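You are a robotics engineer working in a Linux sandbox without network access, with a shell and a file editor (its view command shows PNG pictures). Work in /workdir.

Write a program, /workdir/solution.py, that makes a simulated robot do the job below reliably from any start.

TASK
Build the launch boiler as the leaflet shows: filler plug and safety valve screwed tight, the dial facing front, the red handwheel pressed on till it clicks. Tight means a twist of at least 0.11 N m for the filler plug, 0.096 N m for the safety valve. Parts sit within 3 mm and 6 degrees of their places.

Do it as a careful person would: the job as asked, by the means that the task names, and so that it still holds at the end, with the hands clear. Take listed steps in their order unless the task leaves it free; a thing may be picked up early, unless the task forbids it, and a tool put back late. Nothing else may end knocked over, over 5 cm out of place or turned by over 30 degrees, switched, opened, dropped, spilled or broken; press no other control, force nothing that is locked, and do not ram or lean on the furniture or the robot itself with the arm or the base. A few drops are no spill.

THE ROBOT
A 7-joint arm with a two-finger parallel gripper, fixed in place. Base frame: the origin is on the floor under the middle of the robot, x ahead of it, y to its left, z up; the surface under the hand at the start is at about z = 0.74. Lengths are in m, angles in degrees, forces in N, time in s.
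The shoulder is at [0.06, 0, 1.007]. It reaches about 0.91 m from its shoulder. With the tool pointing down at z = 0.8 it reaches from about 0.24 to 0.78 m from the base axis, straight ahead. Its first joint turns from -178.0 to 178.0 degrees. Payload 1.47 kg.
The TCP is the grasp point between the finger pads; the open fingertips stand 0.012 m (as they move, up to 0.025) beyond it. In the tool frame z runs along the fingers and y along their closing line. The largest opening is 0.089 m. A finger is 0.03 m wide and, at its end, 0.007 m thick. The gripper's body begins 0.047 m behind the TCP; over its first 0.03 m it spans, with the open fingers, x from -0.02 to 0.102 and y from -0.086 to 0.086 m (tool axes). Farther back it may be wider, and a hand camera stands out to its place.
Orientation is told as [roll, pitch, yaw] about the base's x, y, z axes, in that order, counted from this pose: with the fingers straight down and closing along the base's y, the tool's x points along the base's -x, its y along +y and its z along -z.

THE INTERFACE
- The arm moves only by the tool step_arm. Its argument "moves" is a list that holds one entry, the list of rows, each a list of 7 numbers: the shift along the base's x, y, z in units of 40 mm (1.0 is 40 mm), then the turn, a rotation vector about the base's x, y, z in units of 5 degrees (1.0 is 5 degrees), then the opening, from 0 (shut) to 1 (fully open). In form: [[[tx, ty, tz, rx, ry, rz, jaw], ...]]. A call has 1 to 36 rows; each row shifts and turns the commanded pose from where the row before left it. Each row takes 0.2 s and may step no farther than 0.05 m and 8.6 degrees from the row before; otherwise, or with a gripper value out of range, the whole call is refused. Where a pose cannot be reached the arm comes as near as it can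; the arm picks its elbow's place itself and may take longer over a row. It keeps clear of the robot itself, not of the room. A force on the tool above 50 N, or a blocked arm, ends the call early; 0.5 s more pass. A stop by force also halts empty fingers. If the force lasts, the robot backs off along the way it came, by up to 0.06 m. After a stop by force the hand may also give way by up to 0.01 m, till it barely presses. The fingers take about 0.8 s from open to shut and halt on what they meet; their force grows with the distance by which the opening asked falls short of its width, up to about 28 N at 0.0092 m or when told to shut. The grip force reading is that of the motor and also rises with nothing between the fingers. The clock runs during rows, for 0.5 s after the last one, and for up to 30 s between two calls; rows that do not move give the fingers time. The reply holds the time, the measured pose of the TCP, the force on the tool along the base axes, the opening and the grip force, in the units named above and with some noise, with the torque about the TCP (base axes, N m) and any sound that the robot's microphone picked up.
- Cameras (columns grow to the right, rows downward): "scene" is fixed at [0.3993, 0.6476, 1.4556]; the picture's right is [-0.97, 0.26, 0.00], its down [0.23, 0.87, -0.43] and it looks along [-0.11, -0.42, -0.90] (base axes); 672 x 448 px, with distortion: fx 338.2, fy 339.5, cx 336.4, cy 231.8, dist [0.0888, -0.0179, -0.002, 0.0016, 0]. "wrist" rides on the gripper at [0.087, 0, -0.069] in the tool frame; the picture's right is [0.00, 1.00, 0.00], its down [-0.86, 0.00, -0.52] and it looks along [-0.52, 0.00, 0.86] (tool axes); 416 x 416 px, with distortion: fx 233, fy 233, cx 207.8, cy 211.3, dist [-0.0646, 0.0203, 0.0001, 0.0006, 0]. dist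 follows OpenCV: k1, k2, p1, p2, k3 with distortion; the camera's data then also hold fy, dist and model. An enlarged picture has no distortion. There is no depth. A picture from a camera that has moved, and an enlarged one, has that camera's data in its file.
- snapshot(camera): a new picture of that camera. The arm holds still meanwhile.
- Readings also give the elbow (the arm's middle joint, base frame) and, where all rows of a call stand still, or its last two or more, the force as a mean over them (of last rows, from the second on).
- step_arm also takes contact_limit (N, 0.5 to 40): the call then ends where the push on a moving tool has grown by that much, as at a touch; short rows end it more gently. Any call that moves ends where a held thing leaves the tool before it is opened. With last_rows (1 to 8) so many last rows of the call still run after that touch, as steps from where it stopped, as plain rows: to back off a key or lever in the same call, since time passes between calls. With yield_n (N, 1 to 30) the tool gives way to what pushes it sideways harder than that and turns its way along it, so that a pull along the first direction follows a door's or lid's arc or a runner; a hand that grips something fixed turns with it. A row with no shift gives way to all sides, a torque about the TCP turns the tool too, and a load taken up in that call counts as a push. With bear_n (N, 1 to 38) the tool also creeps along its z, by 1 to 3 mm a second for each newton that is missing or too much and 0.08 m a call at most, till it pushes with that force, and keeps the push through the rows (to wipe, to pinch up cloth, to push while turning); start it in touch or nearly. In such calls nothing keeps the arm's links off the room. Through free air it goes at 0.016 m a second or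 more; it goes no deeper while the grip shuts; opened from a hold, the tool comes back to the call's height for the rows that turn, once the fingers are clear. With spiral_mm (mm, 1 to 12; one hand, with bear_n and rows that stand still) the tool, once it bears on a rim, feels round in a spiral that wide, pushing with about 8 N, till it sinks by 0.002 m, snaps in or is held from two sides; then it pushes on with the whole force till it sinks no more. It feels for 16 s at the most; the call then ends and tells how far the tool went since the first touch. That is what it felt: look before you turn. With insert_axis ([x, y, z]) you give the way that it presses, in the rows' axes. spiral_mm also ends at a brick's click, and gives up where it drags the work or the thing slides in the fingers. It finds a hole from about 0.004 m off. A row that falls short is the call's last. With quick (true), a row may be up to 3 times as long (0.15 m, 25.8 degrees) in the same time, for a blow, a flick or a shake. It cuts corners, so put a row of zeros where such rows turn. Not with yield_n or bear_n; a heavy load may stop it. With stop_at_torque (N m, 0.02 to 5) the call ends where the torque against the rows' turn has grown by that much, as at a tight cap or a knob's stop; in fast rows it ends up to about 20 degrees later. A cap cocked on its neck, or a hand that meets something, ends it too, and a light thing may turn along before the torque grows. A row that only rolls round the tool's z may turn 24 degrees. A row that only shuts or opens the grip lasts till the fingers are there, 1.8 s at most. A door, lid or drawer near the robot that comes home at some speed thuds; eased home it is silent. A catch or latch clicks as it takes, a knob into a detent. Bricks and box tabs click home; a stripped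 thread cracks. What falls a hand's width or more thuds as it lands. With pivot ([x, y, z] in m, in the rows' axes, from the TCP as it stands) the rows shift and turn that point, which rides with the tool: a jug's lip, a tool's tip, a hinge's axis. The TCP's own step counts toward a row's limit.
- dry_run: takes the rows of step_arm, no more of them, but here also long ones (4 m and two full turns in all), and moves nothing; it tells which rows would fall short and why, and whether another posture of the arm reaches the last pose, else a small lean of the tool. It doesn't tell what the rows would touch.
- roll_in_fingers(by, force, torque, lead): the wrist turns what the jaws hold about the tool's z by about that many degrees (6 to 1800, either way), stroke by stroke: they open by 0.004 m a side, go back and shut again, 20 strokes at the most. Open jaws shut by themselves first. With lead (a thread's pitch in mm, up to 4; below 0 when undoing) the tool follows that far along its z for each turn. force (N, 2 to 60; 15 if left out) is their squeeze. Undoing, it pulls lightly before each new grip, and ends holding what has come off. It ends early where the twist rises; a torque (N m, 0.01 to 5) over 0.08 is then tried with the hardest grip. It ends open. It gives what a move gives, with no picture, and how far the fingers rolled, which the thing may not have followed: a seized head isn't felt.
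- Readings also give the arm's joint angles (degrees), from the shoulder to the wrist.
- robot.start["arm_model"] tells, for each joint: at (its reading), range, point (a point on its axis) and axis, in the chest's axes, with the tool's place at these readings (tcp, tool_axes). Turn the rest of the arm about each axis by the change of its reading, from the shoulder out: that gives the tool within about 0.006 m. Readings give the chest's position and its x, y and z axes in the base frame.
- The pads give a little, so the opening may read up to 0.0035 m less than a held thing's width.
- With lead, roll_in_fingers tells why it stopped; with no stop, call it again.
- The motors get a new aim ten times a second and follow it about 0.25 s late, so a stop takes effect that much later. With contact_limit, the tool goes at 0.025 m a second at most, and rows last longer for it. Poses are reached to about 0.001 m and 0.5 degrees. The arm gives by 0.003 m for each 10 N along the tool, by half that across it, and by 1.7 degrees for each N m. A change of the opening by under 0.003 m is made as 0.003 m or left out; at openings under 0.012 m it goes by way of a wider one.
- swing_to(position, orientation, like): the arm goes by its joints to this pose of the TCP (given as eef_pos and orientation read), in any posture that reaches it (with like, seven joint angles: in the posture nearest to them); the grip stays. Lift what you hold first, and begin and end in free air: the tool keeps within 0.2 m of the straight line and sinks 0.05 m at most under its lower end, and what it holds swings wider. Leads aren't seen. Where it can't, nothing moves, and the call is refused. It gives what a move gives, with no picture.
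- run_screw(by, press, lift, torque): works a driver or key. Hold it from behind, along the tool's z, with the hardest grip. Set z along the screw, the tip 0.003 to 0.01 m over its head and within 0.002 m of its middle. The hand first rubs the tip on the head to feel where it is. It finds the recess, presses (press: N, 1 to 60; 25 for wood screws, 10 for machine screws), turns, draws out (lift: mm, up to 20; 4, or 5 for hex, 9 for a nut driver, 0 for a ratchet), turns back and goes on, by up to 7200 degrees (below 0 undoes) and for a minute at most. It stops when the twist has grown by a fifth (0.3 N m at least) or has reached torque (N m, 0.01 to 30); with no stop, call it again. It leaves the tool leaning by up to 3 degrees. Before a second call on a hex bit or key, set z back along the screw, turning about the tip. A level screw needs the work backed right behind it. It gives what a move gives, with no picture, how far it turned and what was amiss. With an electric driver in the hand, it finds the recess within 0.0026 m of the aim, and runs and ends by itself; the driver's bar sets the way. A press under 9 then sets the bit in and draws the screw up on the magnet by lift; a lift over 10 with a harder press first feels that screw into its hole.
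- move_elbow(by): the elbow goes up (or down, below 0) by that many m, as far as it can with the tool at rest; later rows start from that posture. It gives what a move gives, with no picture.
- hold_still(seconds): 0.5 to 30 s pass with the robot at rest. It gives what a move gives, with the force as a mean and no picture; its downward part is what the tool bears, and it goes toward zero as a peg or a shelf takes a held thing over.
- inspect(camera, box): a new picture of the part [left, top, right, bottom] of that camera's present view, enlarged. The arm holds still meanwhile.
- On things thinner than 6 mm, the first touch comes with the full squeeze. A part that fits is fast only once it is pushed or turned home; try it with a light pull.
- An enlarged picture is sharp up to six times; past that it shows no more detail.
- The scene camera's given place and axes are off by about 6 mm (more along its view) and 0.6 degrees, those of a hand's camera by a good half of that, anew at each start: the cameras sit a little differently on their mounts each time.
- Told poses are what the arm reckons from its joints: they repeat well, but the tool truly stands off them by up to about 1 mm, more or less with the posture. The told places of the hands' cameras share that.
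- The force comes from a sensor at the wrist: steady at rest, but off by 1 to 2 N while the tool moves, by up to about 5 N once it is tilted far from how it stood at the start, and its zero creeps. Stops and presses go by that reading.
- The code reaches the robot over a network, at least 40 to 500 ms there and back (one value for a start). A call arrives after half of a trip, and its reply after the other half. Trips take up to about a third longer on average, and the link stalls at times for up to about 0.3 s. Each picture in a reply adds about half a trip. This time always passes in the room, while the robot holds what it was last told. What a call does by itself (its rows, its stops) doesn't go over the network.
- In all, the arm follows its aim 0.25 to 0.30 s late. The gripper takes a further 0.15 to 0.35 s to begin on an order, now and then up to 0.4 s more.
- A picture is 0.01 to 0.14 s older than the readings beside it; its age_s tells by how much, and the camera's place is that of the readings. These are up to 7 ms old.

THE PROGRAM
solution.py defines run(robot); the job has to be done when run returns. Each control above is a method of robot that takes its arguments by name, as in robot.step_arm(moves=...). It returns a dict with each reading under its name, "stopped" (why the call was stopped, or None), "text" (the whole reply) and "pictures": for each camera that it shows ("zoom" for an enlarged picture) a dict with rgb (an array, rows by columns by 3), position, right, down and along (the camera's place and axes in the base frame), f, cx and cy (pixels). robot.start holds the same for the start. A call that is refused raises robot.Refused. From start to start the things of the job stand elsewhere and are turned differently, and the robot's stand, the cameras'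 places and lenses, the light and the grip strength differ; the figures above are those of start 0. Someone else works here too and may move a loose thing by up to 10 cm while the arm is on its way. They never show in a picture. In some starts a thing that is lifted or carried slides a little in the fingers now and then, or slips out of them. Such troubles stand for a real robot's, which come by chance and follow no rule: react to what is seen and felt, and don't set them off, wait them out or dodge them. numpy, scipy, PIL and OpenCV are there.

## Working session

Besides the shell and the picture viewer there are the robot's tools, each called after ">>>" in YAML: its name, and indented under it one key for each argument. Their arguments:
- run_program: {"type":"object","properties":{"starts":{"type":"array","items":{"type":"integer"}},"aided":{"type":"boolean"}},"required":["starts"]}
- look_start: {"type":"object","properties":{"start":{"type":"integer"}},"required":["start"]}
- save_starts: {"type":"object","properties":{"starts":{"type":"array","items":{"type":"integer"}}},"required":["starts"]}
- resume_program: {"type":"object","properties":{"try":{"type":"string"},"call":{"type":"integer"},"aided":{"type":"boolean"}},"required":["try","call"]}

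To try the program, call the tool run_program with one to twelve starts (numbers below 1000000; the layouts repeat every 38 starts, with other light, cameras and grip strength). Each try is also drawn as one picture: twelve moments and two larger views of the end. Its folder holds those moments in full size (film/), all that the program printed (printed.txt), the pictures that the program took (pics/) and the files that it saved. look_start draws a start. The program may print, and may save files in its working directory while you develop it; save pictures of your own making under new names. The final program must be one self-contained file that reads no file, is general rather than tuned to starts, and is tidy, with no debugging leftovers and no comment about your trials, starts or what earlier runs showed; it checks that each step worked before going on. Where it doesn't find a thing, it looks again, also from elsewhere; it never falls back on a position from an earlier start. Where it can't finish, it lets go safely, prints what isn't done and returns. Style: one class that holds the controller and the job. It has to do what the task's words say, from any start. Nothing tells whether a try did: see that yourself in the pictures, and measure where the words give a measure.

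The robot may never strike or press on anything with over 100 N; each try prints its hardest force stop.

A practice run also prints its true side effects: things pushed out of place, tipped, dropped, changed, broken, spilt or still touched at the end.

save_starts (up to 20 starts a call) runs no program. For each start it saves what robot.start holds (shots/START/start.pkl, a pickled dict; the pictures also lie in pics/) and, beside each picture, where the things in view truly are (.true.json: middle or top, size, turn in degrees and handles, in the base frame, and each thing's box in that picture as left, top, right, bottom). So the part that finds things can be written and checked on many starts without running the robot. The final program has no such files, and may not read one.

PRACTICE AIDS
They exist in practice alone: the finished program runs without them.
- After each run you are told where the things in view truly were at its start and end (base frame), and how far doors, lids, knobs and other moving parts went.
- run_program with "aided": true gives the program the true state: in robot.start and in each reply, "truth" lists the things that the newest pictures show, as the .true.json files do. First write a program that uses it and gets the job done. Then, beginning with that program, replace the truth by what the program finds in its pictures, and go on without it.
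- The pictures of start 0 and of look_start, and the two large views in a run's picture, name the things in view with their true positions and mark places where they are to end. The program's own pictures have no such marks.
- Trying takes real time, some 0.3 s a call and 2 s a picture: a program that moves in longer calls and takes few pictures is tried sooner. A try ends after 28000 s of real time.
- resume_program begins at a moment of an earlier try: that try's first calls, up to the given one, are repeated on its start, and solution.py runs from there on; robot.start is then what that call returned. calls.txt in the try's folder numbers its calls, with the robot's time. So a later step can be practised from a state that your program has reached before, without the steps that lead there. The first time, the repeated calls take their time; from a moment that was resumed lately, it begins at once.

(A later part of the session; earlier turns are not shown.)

>>> run_program:
  starts: [152,153,154,155,156,157,158,159,160,161]

```text
start 152: the program ran to its end; ended at 3252 s after 1544 calls; force stops 0; side effects: none; picture: runs/022_start152/film.png
truly, at the start (base frame, m): spirit burner middle [0.067, 0.491, 0.764], turned 10.0 degrees; ceramic wick middle [-0.01, 0.638, 0.748], turned -92.0 degrees; black boiler saddle middle [0.253, 0.642, 0.781], turned -45.0 degrees; pierced side shield middle [0.092, 0.601, 0.777], turned -45.0 degrees; ceramic wick middle [0.036, 0.62, 0.76], turned -162.0 degrees; black boiler saddle middle [0.212, 0.683, 0.781], turned -45.0 degrees; pierced side shield middle [0.129, 0.638, 0.777], turned -45.0 degrees; copper boiler barrel middle [0.265, 0.367, 0.793], turned -45.0 degrees; brass steam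 dome middle [0.566, 0.159, 0.773], turned 4.0 degrees; pressure dial middle [0.532, 0.274, 0.778], turned -45.0 degrees; black funnel middle [0.667, 0.398, 0.753], turned 127.0 degrees; copper funnel top middle [0.467, 0.512, 0.762], turned -167.0 degrees; oil separator middle [0.015, 0.739, 0.758], turned 42.0 degrees; black separator top middle [0.467, 0.231, 0.765], turned 128.0 degrees; copper exhaust bend middle [0.429, 0.175, 0.777], turned -45.0 degrees; filler plug middle [0.488, 0.318, 0.765], turned -45.0 degrees
truly, at the end (base frame, m): spirit burner middle [0.336, 0.502, 0.776], turned -45.0 degrees; ceramic wick middle [0.32, 0.519, 0.79], turned -62.0 degrees; black boiler saddle middle [0.381, 0.458, 0.793], turned -45.0 degrees; pierced side shield middle [0.315, 0.48, 0.789], turned -45.0 degrees; ceramic wick middle [0.353, 0.485, 0.79], turned 137.0 degrees; black boiler saddle middle [0.293, 0.546, 0.793], turned -45.0 degrees; copper boiler barrel middle [0.347, 0.492, 0.835], turned -45.0 degrees; brass steam dome middle [0.37, 0.47, 0.879], turned -180.0 degrees; pressure dial middle [0.278, 0.56, 0.881], turned -45.0 degrees; black funnel middle [0.401, 0.439, 0.898], turned -132.0 degrees; copper funnel top middle [0.401, 0.439, 0.94], turned -70.0 degrees; oil separator middle [0.447, 0.392, 0.795], turned 88.0 degrees; black separator top middle [0.447, 0.392, 0.832], turned -149.0 degrees; copper exhaust bend middle [0.433, 0.406, 0.861], turned -46.0 degrees; filler plug middle [0.306, 0.532, 0.868], turned 148.0 degrees; safety valve middle [0.339, 0.5, 0.873], turned 12.0 degrees
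the shield 2 slipped out of the fingers; the barrel slipped out of the fingers; the plug slipped out of the fingers x3; stopped in row 31: the held thing left the tool; the commanded pose is now the measured one; the dome slipped out of the fingers; the wheel slipped out of the fingers; the arm did not get there: no clear way; the funnel slipped out of the fingers; the boiler is built 1544

start 153: the program ran to its end; ended at 3118 s after 1566 calls; force stops 0; side effects: none; picture: runs/022_start153/film.png
truly, at the start (base frame, m): spirit burner middle [0.291, 0.315, 0.764], turned -167.0 degrees; ceramic wick middle [0.399, 0.124, 0.76], turned -135.0 degrees; black boiler saddle middle [0.533, 0.175, 0.781], turned -90.0 degrees; pierced side shield middle [0.39, 0.26, 0.777], turned -90.0 degrees; ceramic wick middle [0.276, 0.239, 0.746], turned 91.0 degrees; black boiler saddle middle [0.533, 0.233, 0.781], turned -90.0 degrees; pierced side shield middle [0.442, 0.26, 0.777], turned -90.0 degrees; copper boiler barrel middle [0.347, -0.027, 0.793], turned -90.0 degrees; brass steam dome middle [0.388, -0.352, 0.773], turned 54.0 degrees; pressure dial middle [0.47, -0.283, 0.778], turned -90.0 degrees; black funnel middle [0.587, -0.209, 0.792], turned 37.0 degrees; copper funnel top middle [0.581, -0.148, 0.762], turned -84.0 degrees; oil separator middle [0.327, 0.138, 0.783], turned 125.0 degrees; black separator top middle [0.586, -0.058, 0.765], turned -59.0 degrees; copper exhaust bend middle [0.327, -0.28, 0.777], turned -90.0 degrees; filler plug middle [0.47, -0.22, 0.765], turned -90.0 degrees
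truly, at the end (base frame, m): spirit burner middle [0.493, 0.017, 0.776], turned 90.0 degrees; ceramic wick middle [0.493, -0.008, 0.79], turned 29.0 degrees; black boiler saddle middle [0.493, -0.045, 0.793], turned 90.0 degrees; pierced side shield middle [0.462, 0.017, 0.789], turned 90.0 degrees; ceramic wick middle [0.492, 0.041, 0.79], turned 72.0 degrees; black boiler saddle middle [0.493, 0.079, 0.793], turned -90.0 degrees; copper boiler barrel middle [0.494, 0.002, 0.835], turned -90.0 degrees; brass steam dome middle [0.494, -0.03, 0.879], turned 13.0 degrees; pressure dial middle [0.493, 0.098, 0.881], turned -90.0 degrees; black funnel middle [0.494, -0.073, 0.898], turned 146.0 degrees; copper funnel top middle [0.494, -0.074, 0.94], turned -111.0 degrees; oil separator middle [0.493, -0.139, 0.795], turned -24.0 degrees; black separator top middle [0.493, -0.139, 0.832], turned -156.0 degrees; copper exhaust bend middle [0.493, -0.119, 0.861], turned 88.0 degrees; filler plug middle [0.493, 0.059, 0.868], turned -20.0 degrees; safety valve middle [0.493, 0.013, 0.873], turned 151.0 degrees
the wick 2 slipped out of the fingers; the saddle 1 slipped out of the fingers; the plug slipped out of the fingers; the separator top slipped out of the fingers; the bend slipped out of the fingers; the bend does not sit in its place; the fingers missed the bend; the bend seems to be out of its place; the boiler is built 1566

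start 154: the program ran to its end; ended at 2992 s after 1547 calls; force stops 0; side effects: none; picture: runs/022_start154/film.png
truly, at the start (base frame, m): spirit burner middle [0.12, 0.479, 0.76], turned 150.0 degrees; ceramic wick middle [0.214, 0.436, 0.76], turned 126.0 degrees; black boiler saddle middle [0.324, 0.642, 0.781], turned -45.0 degrees; pierced side shield middle [0.163, 0.601, 0.777], turned -45.0 degrees; ceramic wick middle [0.274, 0.595, 0.76], turned 35.0 degrees; black boiler saddle middle [0.283, 0.683, 0.781], turned -45.0 degrees; pierced side shield middle [0.199, 0.638, 0.777], turned -45.0 degrees; copper boiler barrel middle [0.335, 0.367, 0.793], turned -45.0 degrees; brass steam dome middle [0.79, 0.337, 0.754], turned 120.0 degrees; pressure dial middle [0.603, 0.274, 0.778], turned -45.0 degrees; black funnel middle [0.53, 0.204, 0.792], turned 81.0 degrees; copper funnel top middle [0.598, 0.358, 0.762], turned 155.0 degrees; oil separator middle [0.262, 0.757, 0.783], turned -49.0 degrees; black separator top middle [0.45, 0.23, 0.765], turned 179.0 degrees; copper exhaust bend middle [0.5, 0.175, 0.777], turned -45.0 degrees; filler plug middle [0.559, 0.318, 0.765], turned -45.0 degrees
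truly, at the end (base frame, m): spirit burner middle [0.407, 0.503, 0.776], turned 135.0 degrees; ceramic wick middle [0.424, 0.486, 0.79], turned 156.0 degrees; black boiler saddle middle [0.451, 0.458, 0.793], turned -45.0 degrees; pierced side shield middle [0.385, 0.481, 0.789], turned -45.0 degrees; ceramic wick middle [0.39, 0.519, 0.79], turned -51.0 degrees; black boiler saddle middle [0.363, 0.546, 0.793], turned -45.0 degrees; copper boiler barrel middle [0.418, 0.492, 0.835], turned -45.0 degrees; brass steam dome middle [0.44, 0.469, 0.879], turned 94.0 degrees; pressure dial middle [0.35, 0.561, 0.881], turned -45.0 degrees; black funnel middle [0.471, 0.439, 0.898], turned -38.0 degrees; copper funnel top middle [0.471, 0.44, 0.94], turned 56.0 degrees; oil separator middle [0.518, 0.392, 0.795], turned 35.0 degrees; black separator top middle [0.518, 0.393, 0.832], turned -76.0 degrees; copper exhaust bend middle [0.504, 0.406, 0.861], turned -45.0 degrees; filler plug middle [0.378, 0.532, 0.868], turned 150.0 degrees; safety valve middle [0.41, 0.5, 0.873], turned 126.0 degrees
the wick 2 slipped out of the fingers; the barrel slipped out of the fingers x2; the fingers met something on the way to the barrel; there is no grip for the barrel; the dome slipped out of the fingers; stopped in row 13: the held thing left the tool; the commanded pose is now the measured one; the wheel slipped out of the fingers; the wheel is no longer there; the separator slipped out of the fingers; no place to look from; the funnel top slipped out of the fingers x2; stopped in row 11: the held thing left the tool; the commanded pose is now the measured one; the boiler is built 1547

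start 155: the program did not end by itself; ended at 83 s after 72 calls; force stops 0; side effects: none; picture: runs/022_start155/film.png
truly, at the start (base frame, m): spirit burner middle [0.053, 0.493, 0.764], turned -135.0 degrees; ceramic wick middle [0.051, 0.55, 0.76], turned -178.0 degrees; black boiler saddle middle [0.289, 0.607, 0.781], turned -45.0 degrees; pierced side shield middle [0.127, 0.566, 0.777], turned -45.0 degrees; ceramic wick middle [0.221, 0.681, 0.76], turned -88.0 degrees; black boiler saddle middle [0.247, 0.648, 0.781], turned -45.0 degrees; pierced side shield middle [0.164, 0.602, 0.777], turned -45.0 degrees; copper boiler barrel middle [0.3, 0.332, 0.793], turned -45.0 degrees; brass steam dome middle [0.607, 0.051, 0.755], turned 45.0 degrees; pressure dial middle [0.544, 0.238, 0.778], turned -170.0 degrees; black funnel middle [0.434, 0.264, 0.792], turned -164.0 degrees; copper funnel top middle [0.684, 0.376, 0.75], turned 144.0 degrees; oil separator middle [0.173, 0.724, 0.783], turned -121.0 degrees; black separator top middle [0.403, 0.204, 0.765], turned 135.0 degrees; copper exhaust bend middle [0.465, 0.139, 0.777], turned -45.0 degrees; filler plug middle [0.523, 0.283, 0.765], turned -45.0 degrees
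truly, at the end (base frame, m): spirit burner middle [0.053, 0.493, 0.764], turned -135.0 degrees; ceramic wick middle [0.051, 0.55, 0.76], turned -178.0 degrees; black boiler saddle middle [0.289, 0.607, 0.781], turned -45.0 degrees; pierced side shield middle [0.127, 0.566, 0.777], turned -45.0 degrees; ceramic wick middle [0.221, 0.681, 0.76], turned -88.0 degrees; black boiler saddle middle [0.247, 0.648, 0.781], turned -45.0 degrees; pierced side shield middle [0.164, 0.602, 0.777], turned -45.0 degrees; copper boiler barrel middle [0.3, 0.332, 0.793], turned -45.0 degrees; brass steam dome middle [0.607, 0.051, 0.755], turned 45.0 degrees; pressure dial middle [0.544, 0.238, 0.778], turned -170.0 degrees; black funnel middle [0.434, 0.264, 0.792], turned -164.0 degrees; copper funnel top middle [0.684, 0.376, 0.75], turned 144.0 degrees; oil separator middle [0.173, 0.724, 0.783], turned -121.0 degrees; black separator top middle [0.403, 0.204, 0.765], turned 135.0 degrees; copper exhaust bend middle [0.465, 0.139, 0.777], turned -45.0 degrees; filler plug middle [0.523, 0.283, 0.765], turned -45.0 degrees

start 156: the program ran to its end; ended at 3150 s after 1434 calls; force stops 0; side effects: none; picture: runs/022_start156/film.png
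truly, at the start (base frame, m): spirit burner middle [0.25, 0.39, 0.764], turned -31.0 degrees; ceramic wick middle [0.301, 0.336, 0.76], turned 132.0 degrees; black boiler saddle middle [0.43, 0.536, 0.781], turned -45.0 degrees; pierced side shield middle [0.269, 0.495, 0.777], turned -45.0 degrees; ceramic wick middle [0.372, 0.395, 0.76], turned -34.0 degrees; black boiler saddle middle [0.389, 0.577, 0.781], turned -45.0 degrees; pierced side shield middle [0.305, 0.532, 0.777], turned -45.0 degrees; copper boiler barrel middle [0.442, 0.261, 0.793], turned -45.0 degrees; brass steam dome middle [0.851, 0.097, 0.754], turned 42.0 degrees; pressure dial middle [0.709, 0.168, 0.778], turned -45.0 degrees; black funnel middle [0.628, 0.429, 0.792], turned -168.0 degrees; copper funnel top middle [0.71, 0.384, 0.752], turned 130.0 degrees; oil separator middle [0.361, 0.638, 0.783], turned 82.0 degrees; black separator top middle [0.783, 0.261, 0.765], turned 114.0 degrees; copper exhaust bend middle [0.606, 0.069, 0.777], turned -45.0 degrees; filler plug middle [0.665, 0.212, 0.765], turned -45.0 degrees
truly, at the end (base frame, m): spirit burner middle [0.513, 0.396, 0.776], turned 135.0 degrees; black boiler saddle middle [0.557, 0.352, 0.793], turned -45.0 degrees; pierced side shield middle [0.492, 0.374, 0.789], turned -45.0 degrees; black boiler saddle middle [0.47, 0.439, 0.793], turned 135.0 degrees; pierced side shield middle [0.535, 0.418, 0.789], turned -45.0 degrees; copper boiler barrel middle [0.524, 0.385, 0.835], turned -45.0 degrees; brass steam dome middle [0.547, 0.362, 0.879], turned -60.0 degrees; pressure dial middle [0.456, 0.453, 0.881], turned -45.0 degrees; black funnel middle [0.578, 0.332, 0.898], turned -139.0 degrees; copper funnel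 top middle [0.578, 0.332, 0.94], turned -176.0 degrees; oil separator middle [0.624, 0.286, 0.795], turned 53.0 degrees; black separator top middle [0.625, 0.286, 0.832], turned 49.0 degrees; copper exhaust bend middle [0.61, 0.3, 0.861], turned -46.0 degrees; filler plug middle [0.484, 0.425, 0.868], turned 110.0 degrees; safety valve middle [0.517, 0.393, 0.873], turned -158.0 degrees; red handwheel middle [0.547, 0.362, 0.896], turned -64.0 degrees
the wick 2 slipped out of the fingers; the saddle 2 slipped out of the fingers; the plug slipped out of the fingers x2; the dome slipped out of the fingers; the wheel slipped out of the fingers; the boiler is built 1434

start 157: the program ran to its end; ended at 3221 s after 1196 calls; force stops 0; side effects: none; picture: runs/022_start157/film.png
truly, at the start (base frame, m): spirit burner middle [0.063, 0.645, 0.76], turned -114.0 degrees; ceramic wick middle [0.313, 0.764, 0.748], turned 75.0 degrees; black boiler saddle middle [0.324, 0.642, 0.781], turned -45.0 degrees; pierced side shield middle [0.163, 0.601, 0.777], turned -45.0 degrees; ceramic wick middle [0.126, 0.542, 0.76], turned -134.0 degrees; black boiler saddle middle [0.283, 0.683, 0.781], turned -45.0 degrees; pierced side shield middle [0.199, 0.638, 0.777], turned -45.0 degrees; copper boiler barrel middle [0.335, 0.367, 0.793], turned -45.0 degrees; brass steam dome middle [0.564, 0.22, 0.773], turned 125.0 degrees; pressure dial middle [0.603, 0.274, 0.778], turned -45.0 degrees; black funnel middle [0.618, 0.362, 0.792], turned -90.0 degrees; copper funnel top middle [0.715, 0.415, 0.75], turned -5.0 degrees; oil separator middle [0.205, 0.75, 0.783], turned -74.0 degrees; black separator top middle [0.585, 0.491, 0.759], turned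 -124.0 degrees; copper exhaust bend middle [0.5, 0.175, 0.777], turned -45.0 degrees; filler plug middle [0.526, 0.299, 0.763], turned 120.0 degrees
truly, at the end (base frame, m): spirit burner middle [0.407, 0.502, 0.776], turned 135.0 degrees; black boiler saddle middle [0.451, 0.458, 0.793], turned -45.0 degrees; pierced side shield middle [0.385, 0.48, 0.789], turned -45.0 degrees; black boiler saddle middle [0.363, 0.546, 0.793], turned -45.0 degrees; pierced side shield middle [0.429, 0.524, 0.789], turned 135.0 degrees; copper boiler barrel middle [0.417, 0.492, 0.835], turned -45.0 degrees; brass steam dome middle [0.44, 0.469, 0.879], turned -100.0 degrees; pressure dial middle [0.43, 0.289, 0.758], turned -94.0 degrees; black funnel middle [0.618, 0.362, 0.792], turned -89.0 degrees; copper funnel top middle [0.715, 0.415, 0.75], turned -5.0 degrees; oil separator middle [0.205, 0.749, 0.783], turned -74.0 degrees; black separator top middle [0.586, 0.491, 0.759], turned -125.0 degrees; copper exhaust bend middle [0.5, 0.175, 0.777], turned -45.0 degrees; filler plug middle [0.377, 0.531, 0.868], turned -119.0 degrees; safety valve middle [0.41, 0.499, 0.873], turned -39.0 degrees; red handwheel middle [0.648, 0.228, 0.757], turned -45.0 degrees
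the wick 2 slipped out of the fingers; the barrel slipped out of the fingers; the dial slipped out of the fingers; the dial could not be put in its place; not done: dial, wheel, separator, separator top, bend, funnel, funnel top 1196

start 158: the program ran to its end; ended at 1852 s after 965 calls; force stops 2, the hardest at 60 N; side effects: none; picture: runs/022_start158/film.png
truly, at the start (base frame, m): spirit burner middle [0.217, 0.38, 0.764], turned -151.0 degrees; ceramic wick middle [0.234, 0.326, 0.76], turned -92.0 degrees; black boiler saddle middle [0.324, 0.501, 0.781], turned -45.0 degrees; pierced side shield middle [0.163, 0.46, 0.777], turned -45.0 degrees; ceramic wick middle [0.126, 0.335, 0.746], turned -42.0 degrees; black boiler saddle middle [0.283, 0.542, 0.781], turned -45.0 degrees; pierced side shield middle [0.199, 0.496, 0.777], turned -45.0 degrees; copper boiler barrel middle [0.335, 0.226, 0.793], turned -45.0 degrees; brass steam dome middle [0.658, -0.036, 0.755], turned -130.0 degrees; pressure dial middle [0.603, 0.132, 0.778], turned -45.0 degrees; black funnel middle [0.671, 0.233, 0.792], turned 47.0 degrees; copper funnel top middle [0.614, 0.199, 0.762], turned 0.0 degrees; oil separator middle [0.206, 0.597, 0.783], turned -14.0 degrees; black separator top middle [0.556, 0.08, 0.765], turned -45.0 degrees; copper exhaust bend middle [0.5, 0.033, 0.777], turned -45.0 degrees; filler plug middle [0.559, 0.177, 0.765], turned -45.0 degrees
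truly, at the end (base frame, m): spirit burner middle [0.406, 0.361, 0.776], turned 135.0 degrees; ceramic wick middle [0.389, 0.379, 0.79], turned 164.0 degrees; black boiler saddle middle [0.451, 0.318, 0.793], turned -45.0 degrees; pierced side shield middle [0.162, 0.46, 0.777], turned -45.0 degrees; ceramic wick middle [0.424, 0.344, 0.79], turned 144.0 degrees; black boiler saddle middle [0.363, 0.405, 0.793], turned -45.0 degrees; pierced side shield middle [0.416, 0.395, 0.817], turned 135.0 degrees; copper boiler barrel middle [0.335, 0.226, 0.793], turned -45.0 degrees; brass steam dome middle [0.658, -0.036, 0.755], turned -130.0 degrees; pressure dial middle [0.603, 0.133, 0.778], turned -45.0 degrees; black funnel middle [0.671, 0.233, 0.792], turned 47.0 degrees; copper funnel top middle [0.613, 0.2, 0.762], turned 0.0 degrees; oil separator middle [0.205, 0.6, 0.783], turned -16.0 degrees; black separator top middle [0.556, 0.08, 0.765], turned -45.0 degrees; copper exhaust bend middle [0.5, 0.034, 0.777], turned -45.0 degrees; filler plug middle [0.558, 0.177, 0.765], turned -45.0 degrees
the arm did not get there: stopped in row 2: the force on the tool passed its limit at 60 N (the readings are from after the stop); the commanded pose is now the measured one; the shield 1 slipped out of the fingers x2; the fingers missed the shield 1 x2; the arm did not get there: no clear way; the shield 1 does not sit in its place x3; the shield 1 could not be put in its place; not done: shield 1, shield 2, barrel, plug, valve, dome, dial, wheel, separator, separator top, bend, funnel, funnel top 965

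start 159: the program ran to its end; ended at 1901 s after 913 calls; force stops 0; side effects: lb filler on the floor; picture: runs/022_start159/film.png
truly, at the start (base frame, m): spirit burner middle [0.309, 0.279, 0.764], turned 163.0 degrees; ceramic wick middle [0.334, 0.172, 0.76], turned -55.0 degrees; black boiler saddle middle [0.533, 0.225, 0.781], turned -90.0 degrees; pierced side shield middle [0.39, 0.31, 0.777], turned -90.0 degrees; ceramic wick middle [0.612, 0.349, 0.748], turned 89.0 degrees; black boiler saddle middle [0.533, 0.283, 0.781], turned -90.0 degrees; pierced side shield middle [0.442, 0.31, 0.777], turned -90.0 degrees; copper boiler barrel middle [0.347, 0.023, 0.793], turned -90.0 degrees; brass steam dome middle [0.375, -0.262, 0.773], turned 146.0 degrees; pressure dial middle [0.47, -0.233, 0.778], turned -90.0 degrees; black funnel middle [0.557, -0.157, 0.792], turned -41.0 degrees; copper funnel top middle [0.587, -0.225, 0.762], turned -61.0 degrees; oil separator middle [0.56, 0.443, 0.759], turned 164.0 degrees; black separator top middle [0.315, -0.155, 0.765], turned 137.0 degrees; copper exhaust bend middle [0.327, -0.23, 0.777], turned -90.0 degrees; filler plug middle [0.501, -0.147, 0.763], turned -51.0 degrees
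truly, at the end (base frame, m): spirit burner middle [0.493, 0.067, 0.776], turned -90.0 degrees; black boiler saddle middle [0.493, 0.005, 0.793], turned -90.0 degrees; pierced side shield middle [0.462, 0.067, 0.789], turned -90.0 degrees; black boiler saddle middle [0.493, 0.129, 0.793], turned 90.0 degrees; copper boiler barrel middle [0.494, 0.053, 0.835], turned -90.0 degrees; brass steam dome middle [0.375, -0.262, 0.773], turned 146.0 degrees; pressure dial middle [0.47, -0.233, 0.778], turned -90.0 degrees; black funnel middle [0.557, -0.157, 0.792], turned -41.0 degrees; copper funnel top middle [0.587, -0.225, 0.762], turned -61.0 degrees; oil separator middle [0.56, 0.443, 0.759], turned 164.0 degrees; black separator top middle [0.315, -0.155, 0.765], turned 137.0 degrees; copper exhaust bend middle [0.327, -0.23, 0.777], turned -90.0 degrees; safety valve middle [0.4, -0.17, 0.77], turned -93.0 degrees; red handwheel middle [0.47, -0.297, 0.757], turned -90.0 degrees; launch boiler board middle [0.445, 0.025, 0.76], turned -90.0 degrees; grey boiler bedplate middle [0.493, 0.025, 0.763], turned -90.0 degrees
the saddle 2 slipped out of the fingers; the shield 2 slipped out of the fingers; the fingers met something on the way to the plug; the plug slipped out of the fingers; the plug is no longer there x3; there is no grip for the plug x5; the fingers missed the plug x2; the plug could not be put in its place; not done: plug, valve, dome, dial, wheel, separator, separator top, bend, funnel, funnel top 913

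start 160: the program ran to its end; ended at 1209 s after 433 calls; force stops 0; side effects: none; picture: runs/022_start160/film.png
truly, at the start (base frame, m): spirit burner middle [0.092, 0.518, 0.764], turned -66.0 degrees; ceramic wick middle [0.177, 0.456, 0.76], turned 145.0 degrees; black boiler saddle middle [0.324, 0.571, 0.781], turned -45.0 degrees; pierced side shield middle [0.163, 0.53, 0.777], turned -45.0 degrees; ceramic wick middle [0.14, 0.42, 0.76], turned 7.0 degrees; black boiler saddle middle [0.283, 0.612, 0.781], turned -45.0 degrees; pierced side shield middle [0.199, 0.567, 0.777], turned -45.0 degrees; copper boiler barrel middle [0.335, 0.297, 0.793], turned -45.0 degrees; brass steam dome middle [0.568, 0.108, 0.773], turned -73.0 degrees; pressure dial middle [0.603, 0.203, 0.778], turned -45.0 degrees; black funnel middle [0.635, 0.415, 0.753], turned 147.0 degrees; copper funnel top middle [0.474, 0.513, 0.762], turned 52.0 degrees; oil separator middle [0.281, 0.513, 0.783], turned -155.0 degrees; black separator top middle [0.446, 0.176, 0.765], turned -51.0 degrees; copper exhaust bend middle [0.5, 0.104, 0.777], turned -45.0 degrees; filler plug middle [0.561, 0.286, 0.763], turned 177.0 degrees
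truly, at the end (base frame, m): spirit burner middle [0.407, 0.432, 0.776], turned 135.0 degrees; ceramic wick middle [0.346, 0.458, 0.77], turned -46.0 degrees; black boiler saddle middle [0.324, 0.571, 0.781], turned -45.0 degrees; pierced side shield middle [0.163, 0.53, 0.777], turned -45.0 degrees; ceramic wick middle [0.14, 0.42, 0.76], turned 7.0 degrees; black boiler saddle middle [0.283, 0.612, 0.781], turned -45.0 degrees; pierced side shield middle [0.199, 0.567, 0.777], turned -45.0 degrees; copper boiler barrel middle [0.335, 0.297, 0.793], turned -45.0 degrees; brass steam dome middle [0.568, 0.108, 0.773], turned -73.0 degrees; pressure dial middle [0.603, 0.203, 0.778], turned -45.0 degrees; black funnel middle [0.635, 0.415, 0.753], turned 147.0 degrees; copper funnel top middle [0.474, 0.513, 0.762], turned 52.0 degrees; oil separator middle [0.281, 0.513, 0.783], turned -155.0 degrees; black separator top middle [0.446, 0.176, 0.765], turned -51.0 degrees; copper exhaust bend middle [0.5, 0.104, 0.777], turned -45.0 degrees; filler plug middle [0.561, 0.286, 0.763], turned 177.0 degrees
the wick 1 slipped out of the fingers; there is no grip for the wick 1; the wick 1 could not be put in its place; not done: wick 1, wick 2, saddle 1, saddle 2, shield 1, shield 2, barrel, plug, valve, dome, dial, wheel, separator, separator top, bend, funnel, funnel top 433

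start 161: the program ran to its end; ended at 2609 s after 1342 calls; force stops 0; side effects: none; picture: runs/022_start161/film.png
truly, at the start (base frame, m): spirit burner middle [0.12, 0.525, 0.764], turned -2.0 degrees; ceramic wick middle [0.352, 0.443, 0.76], turned -155.0 degrees; black boiler saddle middle [0.359, 0.607, 0.781], turned -45.0 degrees; pierced side shield middle [0.198, 0.566, 0.777], turned -45.0 degrees; ceramic wick middle [0.295, 0.532, 0.76], turned 180.0 degrees; black boiler saddle middle [0.318, 0.648, 0.781], turned -45.0 degrees; pierced side shield middle [0.235, 0.602, 0.777], turned -45.0 degrees; copper boiler barrel middle [0.371, 0.332, 0.793], turned -45.0 degrees; brass steam dome middle [0.632, 0.185, 0.773], turned -29.0 degrees; pressure dial middle [0.639, 0.238, 0.778], turned -45.0 degrees; black funnel middle [0.515, 0.602, 0.759], turned -39.0 degrees; copper funnel top middle [0.515, 0.257, 0.762], turned 135.0 degrees; oil separator middle [0.264, 0.497, 0.783], turned -19.0 degrees; black separator top middle [0.673, 0.386, 0.765], turned -179.0 degrees; copper exhaust bend middle [0.535, 0.139, 0.777], turned -45.0 degrees; filler plug middle [0.594, 0.283, 0.765], turned -45.0 degrees
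truly, at the end (base frame, m): spirit burner middle [0.442, 0.466, 0.776], turned -45.0 degrees; black boiler saddle middle [0.486, 0.422, 0.793], turned 135.0 degrees; pierced side shield middle [0.421, 0.444, 0.789], turned -45.0 degrees; black boiler saddle middle [0.399, 0.51, 0.793], turned -45.0 degrees; pierced side shield middle [0.465, 0.488, 0.789], turned 135.0 degrees; copper boiler barrel middle [0.453, 0.456, 0.835], turned -45.0 degrees; brass steam dome middle [0.476, 0.432, 0.879], turned -146.0 degrees; pressure dial middle [0.385, 0.523, 0.881], turned -45.0 degrees; black funnel middle [0.506, 0.402, 0.898], turned -20.0 degrees; copper funnel top middle [0.506, 0.402, 0.94], turned -88.0 degrees; oil separator middle [0.553, 0.356, 0.795], turned 34.0 degrees; black separator top middle [0.553, 0.356, 0.832], turned -108.0 degrees; copper exhaust bend middle [0.539, 0.369, 0.861], turned 135.0 degrees; filler plug middle [0.413, 0.495, 0.868], turned 141.0 degrees; safety valve middle [0.445, 0.463, 0.874], turned 87.0 degrees; red handwheel middle [0.476, 0.432, 0.896], turned -165.0 degrees
the saddle 1 slipped out of the fingers; the shield 2 slipped out of the fingers; the wheel slipped out of the fingers; the separator slipped out of the fingers; the bend slipped out of the fingers; the boiler is built 1342
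```

```bash
cd /workdir; ls runs/022_start155; cat runs/022_start155/printed.txt | tail; cut -c1-200 runs/022_start155/log.txt; tail -5 runs/022_start155/calls.txt | cut -c1-300; for s in 152 153 154 156 157 158 159 160 161; do grep "cpu" runs/022_start$s/log.txt | head -1;  grep "cpu" runs/022_start$s/log.txt | tail -1; done; free -m; df -h . | tail -1
```

```text
calls.txt
film
film.png
log.pkl
log.txt
pics
printed.txt
solution.py
[ drops ['wick 2', 'wick 1', 'funnel top', 'separator top', 'plug']
lens [ 1.2  2.1 -5. ] [ 0.13  0.47 -0.05] [370.7 465.7 765.4] [0.71 0.64 0.52]
68 81.6 s inspect
69 81.8 s inspect
70 82.0 s inspect
71 82.3 s inspect
72 82.6 s inspect
[116 233s p36] == done burner cpu 63
[1507 3214s p405] == done funnel top cpu 300
[117 190s p33] == done burner cpu 56
[1528 3078s p370] == done bend cpu 298
[123 217s p36] == done burner cpu 61
[1510 2962s p405] == done funnel top cpu 288
[110 221s p33] == done burner cpu 60
[1397 3109s p336] == done funnel top cpu 277
[109 196s p33] == done burner cpu 58
[768 1721s p155] == done dome cpu 164
[118 187s p33] == done burner cpu 60
[338 628s p73] == done saddle 2 cpu 106
[133 245s p39] == done burner cpu 63
[529 989s p121] == done barrel cpu 121
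[118 213s p36] == done burner cpu 62
[118 213s p36] == done burner cpu 62
[113 188s p33] == done burner cpu 60
[1305 2582s p307] == done funnel top cpu 240
               total        used        free      shared  buff/cache   available
Mem:            3984         385        3200          13         642        3599
Swap:              0           0           0
/dev/vda        252G  7.7G   74G  10% /
```

```bash
cd /workdir && cut -c1-200 runs/022_start158/log.txt | grep -v '] lower' | head -150
```

```text
[ drops ['shield 1', 'shield 2', 'funnel', 'funnel top', 'dial']
lens [-1.7  2.8  5.5] [ 0.44 -0.09  0.14] [406.5 360.2 764.3] [0.69 0.85 0.73]
[74 72s p25] found burner (-148.6 -120.9 0.1 | 1.0 -1.0 74.1) s0.65 i0.80 o0.02
[74 72s p25] found funnel (277.3 96.5 0.2 | 0.3 -34.8 43.4) s0.70 i0.88 o0.02
[74 72s p25] found separator (-309.3 25.8 0.2 | 0.3 -99.4 52.1) s0.62 i0.91 o0.13
[74 72s p25] found separator top (304.3 -92.7 -0.1 | 0.2 -73.0 55.6) s0.61 i0.76 o0.05
[74 72s p25] found funnel top (260.7 32.2 0.1 | 0.3 103.6 41.1) s0.70 i0.89 o0.00
[74 72s p25] found wheel (384.8 -11.4 3.1 | 4.2 -33.1 45.7) s0.56 i0.89 o0.03
[74 72s p25] found dome (437.3 -105.5 1.6 | 89.0 4.9 94.0) s0.64 i0.84 o0.00
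[74 72s p25] found dial (300.9 -22.2 -0.7 | 0.5 -126.4 0.8) s0.60 i0.78 o0.10
[74 72s p25] found valve (237.4 -92.8 2.8 | 0.1 127.5 59.4) s0.67 i0.75 o0.04
[74 72s p25] found plug (238.7 -22.4 2.5 | 3.9 -165.7 45.2) s0.87 i0.74 o0.07
[74 72s p25] found wick (-98.4 -147.0 15.9 | 179.5 4.8 38.7) s0.71 i0.60 o0.01
[74 72s p25] found wick (-181.3 -209.0 -5.9 | 89.6 -87.1 3.2) s0.64 i0.69 o0.04
[81 127s p28] located burner (-147.7 -120.0 -1.4 | 0.4 -12.5 74.1) s0.86 i0.94 o0.05 moved 1.9
[81 127s p28] plan burner final cost 1.0 pitch 0 w30 open 43/43 tip [0.  0.  7.5] lean 0 0
[85 142s p29] hover (-147.6 -119.9 -1.4 | 0.2 155.1 74.0) s0.73 last 0.52
[93 153s p29] grip w30.0 of 30.0 27.6 [ 0.1 -0.2  0.1] [-0.7  0.4]
[97 161s p30] in hand s0.73 (-0.5 -0.0 -0.6 | 0.0 0.0 -0.0)
[98 161s p31] assembly [-0.4  0.6 -0.2] yaw 0.02 bedplate [-0.  0. -0.] s0.75 n560
[110 178s p31] seated (0.1 0.8 0.9 | 0.0 0.1 -0.0) [-0.4 -0.6  3.5]
[117 187s p32] assembly [ 0.6 -0.3 -0.2] yaw 0.03 bedplate [ 0.  0. -0.] s0.65 n708
[118 187s p33] sits burner s0.77 n454 best 0.77 (-0.2 0.0 0.6 | -1.7 0.2 0.2)
[118 187s p33] == done burner cpu 60
[124 204s p36] located wick 1 (-97.9 -146.6 16.4 | 179.2 -152.5 -135.2) s0.92 i0.67 o0.01 moved 0.7
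[124 204s p36] plan wick 1 final cost 2.7 pitch 0 w12 open 25/25 tip [0. 0. 8.] lean 1 0
[127 218s p37] hover (-97.7 -146.8 16.9 | 179.4 -158.5 -135.2) s0.93 last 0.96
[135 230s p37] grip w12.0 of 12.0 27.3 [ 0.  -0.2 -0.2] [-0.5  0.1]
[139 238s p38] in hand s0.94 (0.1 -0.2 0.2 | -0.1 0.0 -0.0)
[140 238s p39] assembly [-0.7 -0.9  0.3] yaw -0.02 bedplate [ 0. -0. -0.] s0.63 n668 burner [-0.3  0.2  0. ] s0.68 n579
[154 257s p39] seated (-1.4 -0.3 0.4 | -0.1 0.3 0.1) [-0.6 -1.1  4.5]
[161 271s p40] assembly [0.5 0.6 0. ] yaw -0.01 bedplate [ 0. -0. -0.] s0.68 n627 burner [-0.2  0.3  0. ] s0.72 n421
[162 271s p41] sits wick 1 s0.93 n52 best 0.93 (0.2 -0.1 0.4 | -0.1 0.7 -0.1)
[162 271s p41] == done wick 1 cpu 70
[168 289s p44] located wick 2 (-181.0 -209.1 -4.4 | 90.4 -86.7 3.0) s0.88 i0.71 o0.01 moved 1.4
[168 289s p44] plan wick 2 via cost 11.4 pitch 38 w12 open 25/25 tip [6.7 0.  3.6] lean 53 23
[171 310s p44] travel: None 7.8 [ 106.   -6.   -4.  171. -112.   44.  153.] [ 101.   -6.    2.  171. -114.   46.  163.]
[173 312s p44] stopped: stopped in row 2: the force on the tool passed its limit at 50 N (the readings are from after the stop); the commanded pose is now the measured one [-0.8 -1.6  5.1]
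[173 312s p44] travel: stopped in row 2: the force on the tool passed its limit at 50 N (the readings are from after the stop); the commanded pose is now the measured one 15.9 [ 107.   -1.   -4.  169.
[175 314s p44] stopped: stopped in row 2: the force on the tool passed its limit at 60 N (the readings are from after the stop); the commanded pose is now the measured one [-1.4 -2.3  6.7]
[175 314s p44] travel: stopped in row 2: the force on the tool passed its limit at 60 N (the readings are from after the stop); the commanded pose is now the measured one 19.3 [ 107.    2.   -2.  168.
the arm did not get there: stopped in row 2: the force on the tool passed its limit at 60 N (the readings are from after the stop); the commanded pose is now the measured one
[176 315s p44] travel: None 131.1 [ 107.   -0.   -2.  169. -115.   47.  159.] [ 89.  -0.  -1. 129. -11.  69. 155.]
[177 316s p44] stopped: stopped in row 6: the arm was blocked (hand on something outside); the commanded pose is now the measured one [-0.1 -2.2  2.9]
[184 340s p47] located wick 2 (-180.0 -225.0 -4.4 | 89.7 93.3 2.9) s0.89 i0.72 o0.01 moved 0.2
[184 340s p47] plan wick 2 via cost 11.3 pitch 82 w12 open 25/25 tip [-4.4  0.  17.5] lean 8 68
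[187 354s p48] hover (-179.8 -225.0 -4.9 | 89.6 93.3 2.9) s0.90 last 0.92
[195 365s p48] grip w11.6 of 12.0 27.1 [ 0.2 -0.4  0.2] [-0.4 -0.2]
[200 377s p49] in hand s0.92 (-0.2 0.1 0.4 | 0.0 0.0 0.0)
[224 418s p52] located wick 2 (209.7 -151.7 16.9 | 179.4 167.3 85.1) s0.91 i0.61 o0.01 moved 1.8
[224 418s p52] plan wick 2 final cost 2.7 pitch 0 w12 open 25/25 tip [0. 0. 8.] lean 1 0
[227 433s p53] hover (209.8 -151.8 17.1 | 179.8 149.0 85.1) s0.92 last 0.96
[235 444s p53] grip w12.0 of 12.0 26.7 [ 0.1 -0.3  0.6] [-0.3 -0.5]
[239 452s p54] pitch? s0.92 vs 0.87 (0.2 -0.1 0.9 | 0.0 1.4 0.0)
[239 452s p54] in hand s0.87 (0.2 -0.2 0.7 | -0.0 -0.0 0.0)
[240 452s p55] assembly [-0.6 -0.4  0. ] yaw 0.01 bedplate [-0.  0. -0.] s0.58 n721 burner [ 0.1 -0.4  0. ] s0.70 n568
[252 469s p55] seated (-0.8 -0.9 0.2 | 0.3 -0.1 0.1) [ 0.1 -0.3  4. ]
[259 481s p56] assembly [0.9 0.4 0.1] yaw 0.03 bedplate [ 0. -0. -0.] s0.58 n707 burner [0.  0.3 0. ] s0.66 n373
[260 481s p57] sits wick 2 s0.92 n52 best 0.92 (0.0 0.0 -0.1 | -0.0 0.0 -0.0)
[260 481s p57] == done wick 2 cpu 103
[266 498s p60] located saddle 1 (-157.6 40.6 -1.0 | 0.1 -116.3 -0.1) s0.87 i0.86 o0.08 moved 1.2
[266 498s p60] plan saddle 1 final cost 0.9 pitch 0 w12 open 25/25 tip [ 0.  0. 24.] lean 0 0
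[269 508s p61] hover (-157.7 40.5 -0.9 | 0.1 -150.4 -0.2) s0.82 last 0.69
[274 516s p61] grip w12.0 of 12.0 27.0 [ 0.1 -0.2 -0.1] [-0.1  0.3]
[278 524s p62] in hand s0.91 (-0.1 0.1 -0.1 | -0.0 -0.0 0.1)
[279 524s p63] assembly [-1.1 -0.3 -0.3] yaw -0.05 bedplate [-0. -0. -0.] s0.71 n775
[291 541s p63] seated (0.5 1.6 -0.0 | 0.1 -0.1 -0.2) [-0.8 -0.6  3.6]
[299 555s p64] assembly [0.9 0.4 0.4] yaw 0.01 bedplate [0. 0. 0.] s0.60 n632
[300 555s p65] sits saddle 1 s0.71 n261 best 0.71 (-0.2 0.0 -0.2 | -0.3 -0.0 0.0)
[300 555s p65] == done saddle 1 cpu 105
[306 573s p68] located saddle 2 (-215.6 40.6 -0.8 | 0.1 -114.1 -0.1) s0.91 i0.84 o0.09 moved 1.3
[306 573s p68] plan saddle 2 final cost 0.9 pitch 0 w12 open 25/25 tip [ 0.  0. 24.] lean 0 0
[309 582s p69] hover (-215.9 40.5 -0.7 | 0.1 -130.1 -0.1) s0.85 last 0.69
[314 590s p69] grip w12.0 of 12.0 27.1 [ 0.2 -0.4 -0.2] [ 0. -0.]
[318 597s p70] in hand s0.90 (-0.1 0.2 -0.1 | -0.2 -0.0 0.0)
[319 597s p71] assembly [-0.4 -0.4 -0.5] yaw 0.01 bedplate [ 0. -0. -0.] s0.64 n513
[330 613s p71] seated (0.4 1.2 0.6 | -0.2 -0.2 0.1) [-0.7 -1.2  3.3]
[337 628s p72] assembly [0.6 0.3 0.1] yaw -0.00 bedplate [0. 0. 0.] s0.68 n468
[338 628s p73] sits saddle 2 s0.78 n265 best 0.78 (-0.0 0.0 0.1 | -0.1 -0.1 0.1)
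[338 628s p73] == done saddle 2 cpu 106
[344 646s p76] located shield 1 (-242.7 -51.5 -0.1 | 1.1 97.6 -180.0) s0.86 i0.76 o0.34 moved 0.6
[344 646s p76] plan shield 1 final cost 0.8 pitch 0 w4 open 17/17 tip [ 0.  0. 25.] lean 1 0
[348 664s p77] hover (-242.8 -51.4 0.1 | 1.0 99.5 -180.0) s0.88 last 0.93
[353 673s p77] grip w4.0 of 4.0 24.5 [ 0.7  0.1 -0.1] [ 0.1 -0.3]
[356 678s p77] DROP shield 1 (-196.0 -34.0 97.3 | 1.3 71.4 179.9)
the shield 1 slipped out of the fingers
[359 682s p78] assembly [-0.6  0.2 -0.2] yaw 0.02 bedplate [-0. -0. -0.] s0.55 n512
[360 682s p79] sits burner s0.69 n356 best 0.69 (0.1 0.2 -0.1 | -0.3 -0.9 -0.4)
[361 682s p80] sits wick 1 s0.87 n52 best 0.87 (0.0 -0.0 -0.0 | 0.0 0.0 0.0)
[362 682s p81] sits wick 2 s0.90 n52 best 0.90 (0.0 0.1 -0.7 | -0.5 0.3 0.5)
[363 682s p82] sits saddle 1 s0.82 n264 best 0.82 (0.5 0.1 -1.2 | -1.0 -0.5 0.4)
[364 682s p83] sits saddle 2 s0.77 n264 best 0.77 (-0.0 0.0 -0.5 | -0.3 -0.2 0.4)
[381 715s p86] found shield (-196.3 -30.8 2.1 | 89.6 90.1 -179.9) s0.75 i0.51 o0.22
[387 737s p89] located shield 1 (-196.1 -31.1 2.5 | 90.0 90.0 180.0) s0.77 i0.48 o0.34 moved 0.4
[387 737s p89] plan shield 1 via cost 11.5 pitch 172 w50 open 54/63 tip [-9.1 -0.3 25. ] lean 7 71
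[390 756s p90] hover (-195.9 -31.1 2.7 | 90.0 90.0 180.0) s0.76 last 0.77
[398 767s p90] stopped: stopped in row 3: the held thing left the tool; the commanded pose is now the measured one [-0.5 -1.   2.8]
[398 767s p90] grip w38.0 of 50.0 0.2 [-0.5 -1.   2.8] [-0.   0.7]
the fingers missed the shield 1
[403 778s p91] gone shield 1 s0.25 i0.08 o0.29
[418 812s p94] found shield (-196.1 -36.2 2.2 | 89.8 91.4 -178.6) s0.79 i0.54 o0.20
[424 832s p97] located shield 1 (-195.7 -36.4 2.7 | 90.1 91.3 1.3) s0.76 i0.49 o0.33 moved 0.6
[424 832s p97] push (-127.5 -11.4 26.7 | 180.0 173.1 -0.1) (-187.5 -11.4 26.7 | 180.0 173.1 -0.1)
[447 901s p100] found shield (-251.7 -38.0 2.4 | 89.8 91.9 1.9) s0.77 i0.52 o0.21
[453 923s p103] located shield 1 (-251.2 -38.5 0.9 | 86.9 91.9 1.9) s0.76 i0.65 o0.34 moved 0.8
[453 923s p103] plan shield 1 via cost 9.9 pitch 8 w50 open 63/63 tip [-6.  -0.3 25. ] lean 8 72
[457 950s p104] hover (-251.4 -37.8 2.8 | 90.0 91.9 1.9) s0.76 last 0.78
[465 962s p104] grip w38.0 of 50.0 0.1 [-0.1 -1.5  4. ] [ 0.8 -0.1]
the fingers missed the shield 1
[474 984s p107] located shield 1 (-251.5 -37.9 2.7 | 90.1 92.2 2.2) s0.77 i0.49 o0.32 moved 1.6
[474 984s p107] plan shield 1 via cost 10.2 pitch 0 w50 open 63/63 tip [-3.  2. 25.] lean 0 79
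[477 1002s p108] hover (-251.4 -38.1 2.7 | 90.1 92.1 2.1) s0.77 last 0.76
[483 1011s p108] grip w50.0 of 50.0 26.7 [0.1 0.  0.5] [-0.4  0.2]
[486 1016s p108] stopped: stopped in row 4: the held thing left the tool; the commanded pose is now the measured one [ 0.1 -0.4 -0.2]
the shield 1 slipped out of the fingers
[489 1027s p109] assembly [ 0.2 -0.1 -0.2] yaw 0.01 bedplate [ 0.  0. -0.] s0.60 n510
[490 1027s p110] sits burner s0.74 n355 best 0.74 (0.0 0.0 -0.0 | -0.0 -0.0 0.0)
[491 1027s p111] sits wick 1 s0.88 n52 best 0.88 (0.0 -0.0 0.3 | -0.0 0.1 -0.7)
[492 1027s p112] sits wick 2 s0.90 n52 best 0.90 (-0.0 0.1 -0.6 | -0.5 0.2 0.2)
[493 1027s p113] sits saddle 1 s0.84 n264 best 0.84 (0.5 0.1 -1.0 | -1.0 -0.6 0.4)
[494 1027s p114] sits saddle 2 s0.78 n264 best 0.78 (0.0 0.1 -0.4 | -0.4 -0.2 0.4)
[507 1057s p117] found shield (-251.7 -40.3 1.6 | 90.2 92.7 -177.3) s0.76 i0.56 o0.19
[513 1078s p120] located shield 1 (-251.3 -40.3 2.9 | 90.2 92.7 -177.3) s0.76 i0.50 o0.31 moved 1.3
[513 1078s p120] plan shield 1 via cost 8.2 pitch -135 w50 open 63/63 tip [ 8.6  8.3 25. ] lean 45 34
[516 1098s p121] hover (-250.8 -40.4 2.8 | 90.1 92.6 -177.4) s0.75 last 0.74
[523 1109s p121] grip w50.0 of 50.0 27.1 [ 0.9 -0.2 -0.9] [0.3 0.1]
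[527 1118s p122] in hand s0.63 (-0.2 0.2 -0.1 | -0.2 -0.0 0.0)
[550 1159s p125] located shield 1 (-72.4 -55.2 62.3 | 90.0 89.8 179.6) s0.79 i0.41 o0.34 moved 1.8
[550 1159s p125] plan shield 1 final cost 4.5 pitch -45 w4 open 17/17 tip [-7.1  0.  40.6] lean 46 45
[551 1166s p125] travel: no clear way 98.9 [ 43.  10.  24. 112. -21.  67. -57.] 0
[553 1170s p125] travel: no clear way 223.1 [ 43.  50.   7.  28.  12. 146.   8.] 0
[555 1172s p125] travel: no clear way 223.5 [ 43.  50.   8.  28.  12. 146.   8.] 0
the arm did not get there: no clear way
[561 1190s p128] located shield 1 (-68.0 -5.8 68.0 | 90.0 -90.1 -179.8) s0.58 i0.56 o0.34 moved 7.2
[561 1190s p128] plan shield 1 final cost 6.9 pitch -60 w4 open 17/17 tip [-4.3  0.  55.2] lean 32 60
[564 1199s p129] hover (-68.0 -5.9 67.8 | 89.9 -90.1 -179.9) s0.57 last 0.41
[572 1211s p129] grip w4.0 of 4.0 24.9 [-0.8 -0.1  0.1] [ 0.2 -1. ]
[576 1221s p130] in hand s0.83 (0.0 0.1 3.0 | -0.0 0.0 0.1)
[577 1221s p131] assembly [ 0.2 -0.6  0.6] yaw -0.00 bedplate [ 0. -0.  0.] s0.50 n70
[579 1224s p132] in hand s0.76 (0.0 0.4 0.0 | 0.1 -0.0 -0.3)
[580 1224s p133] assembly [-0.2 -0.4 -0.2] yaw -0.01 bedplate [ 0. -0. -0.] s0.61 n97
[603 1254s p133] STUCK (-2.2 0.5 5.7 | -0.2 -0.8 -0.2) [-0.2  0.2  4.7]
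[607 1259s p134] pitch? s0.71 vs 0.63 (0.0 -0.0 0.1 | 0.0 4.8 -0.0)
[607 1259s p134] in hand s0.63 (0.0 -0.0 -0.0 | 0.0 0.0 -0.0)
[608 1259s p135] assembly [ 0.4 -0.  -0. ] yaw -0.00 bedplate [0. 0. 0.] s0.59 n91
[631 1289s p135] seated (-1.0 -0.1 5.6 | 0.0 -0.3 0.1) [ 0.4 -0.4  4.2]
[638 1305s p136] assembly [-0.3  1.   0.3] yaw -0.00 bedplate [-0.  0.  0.] s0.65 n386
[639 1305s p137] sits shield 1 s0.31 n358 best 0.37 (-2.2 0.0 2.8 | -0.6 7.1 0.8)
[643 1319s p138] assembly [ 0.3 -0.3 -0.5] yaw -0.02 bedplate [ 0.  0. -0.] s0.63 n542
[644 1319s p139] sits shield 1 s0.37 n352 best 0.37 (-0.1 0.2 1.2 | -0.2 -0.8 -0.6)
```

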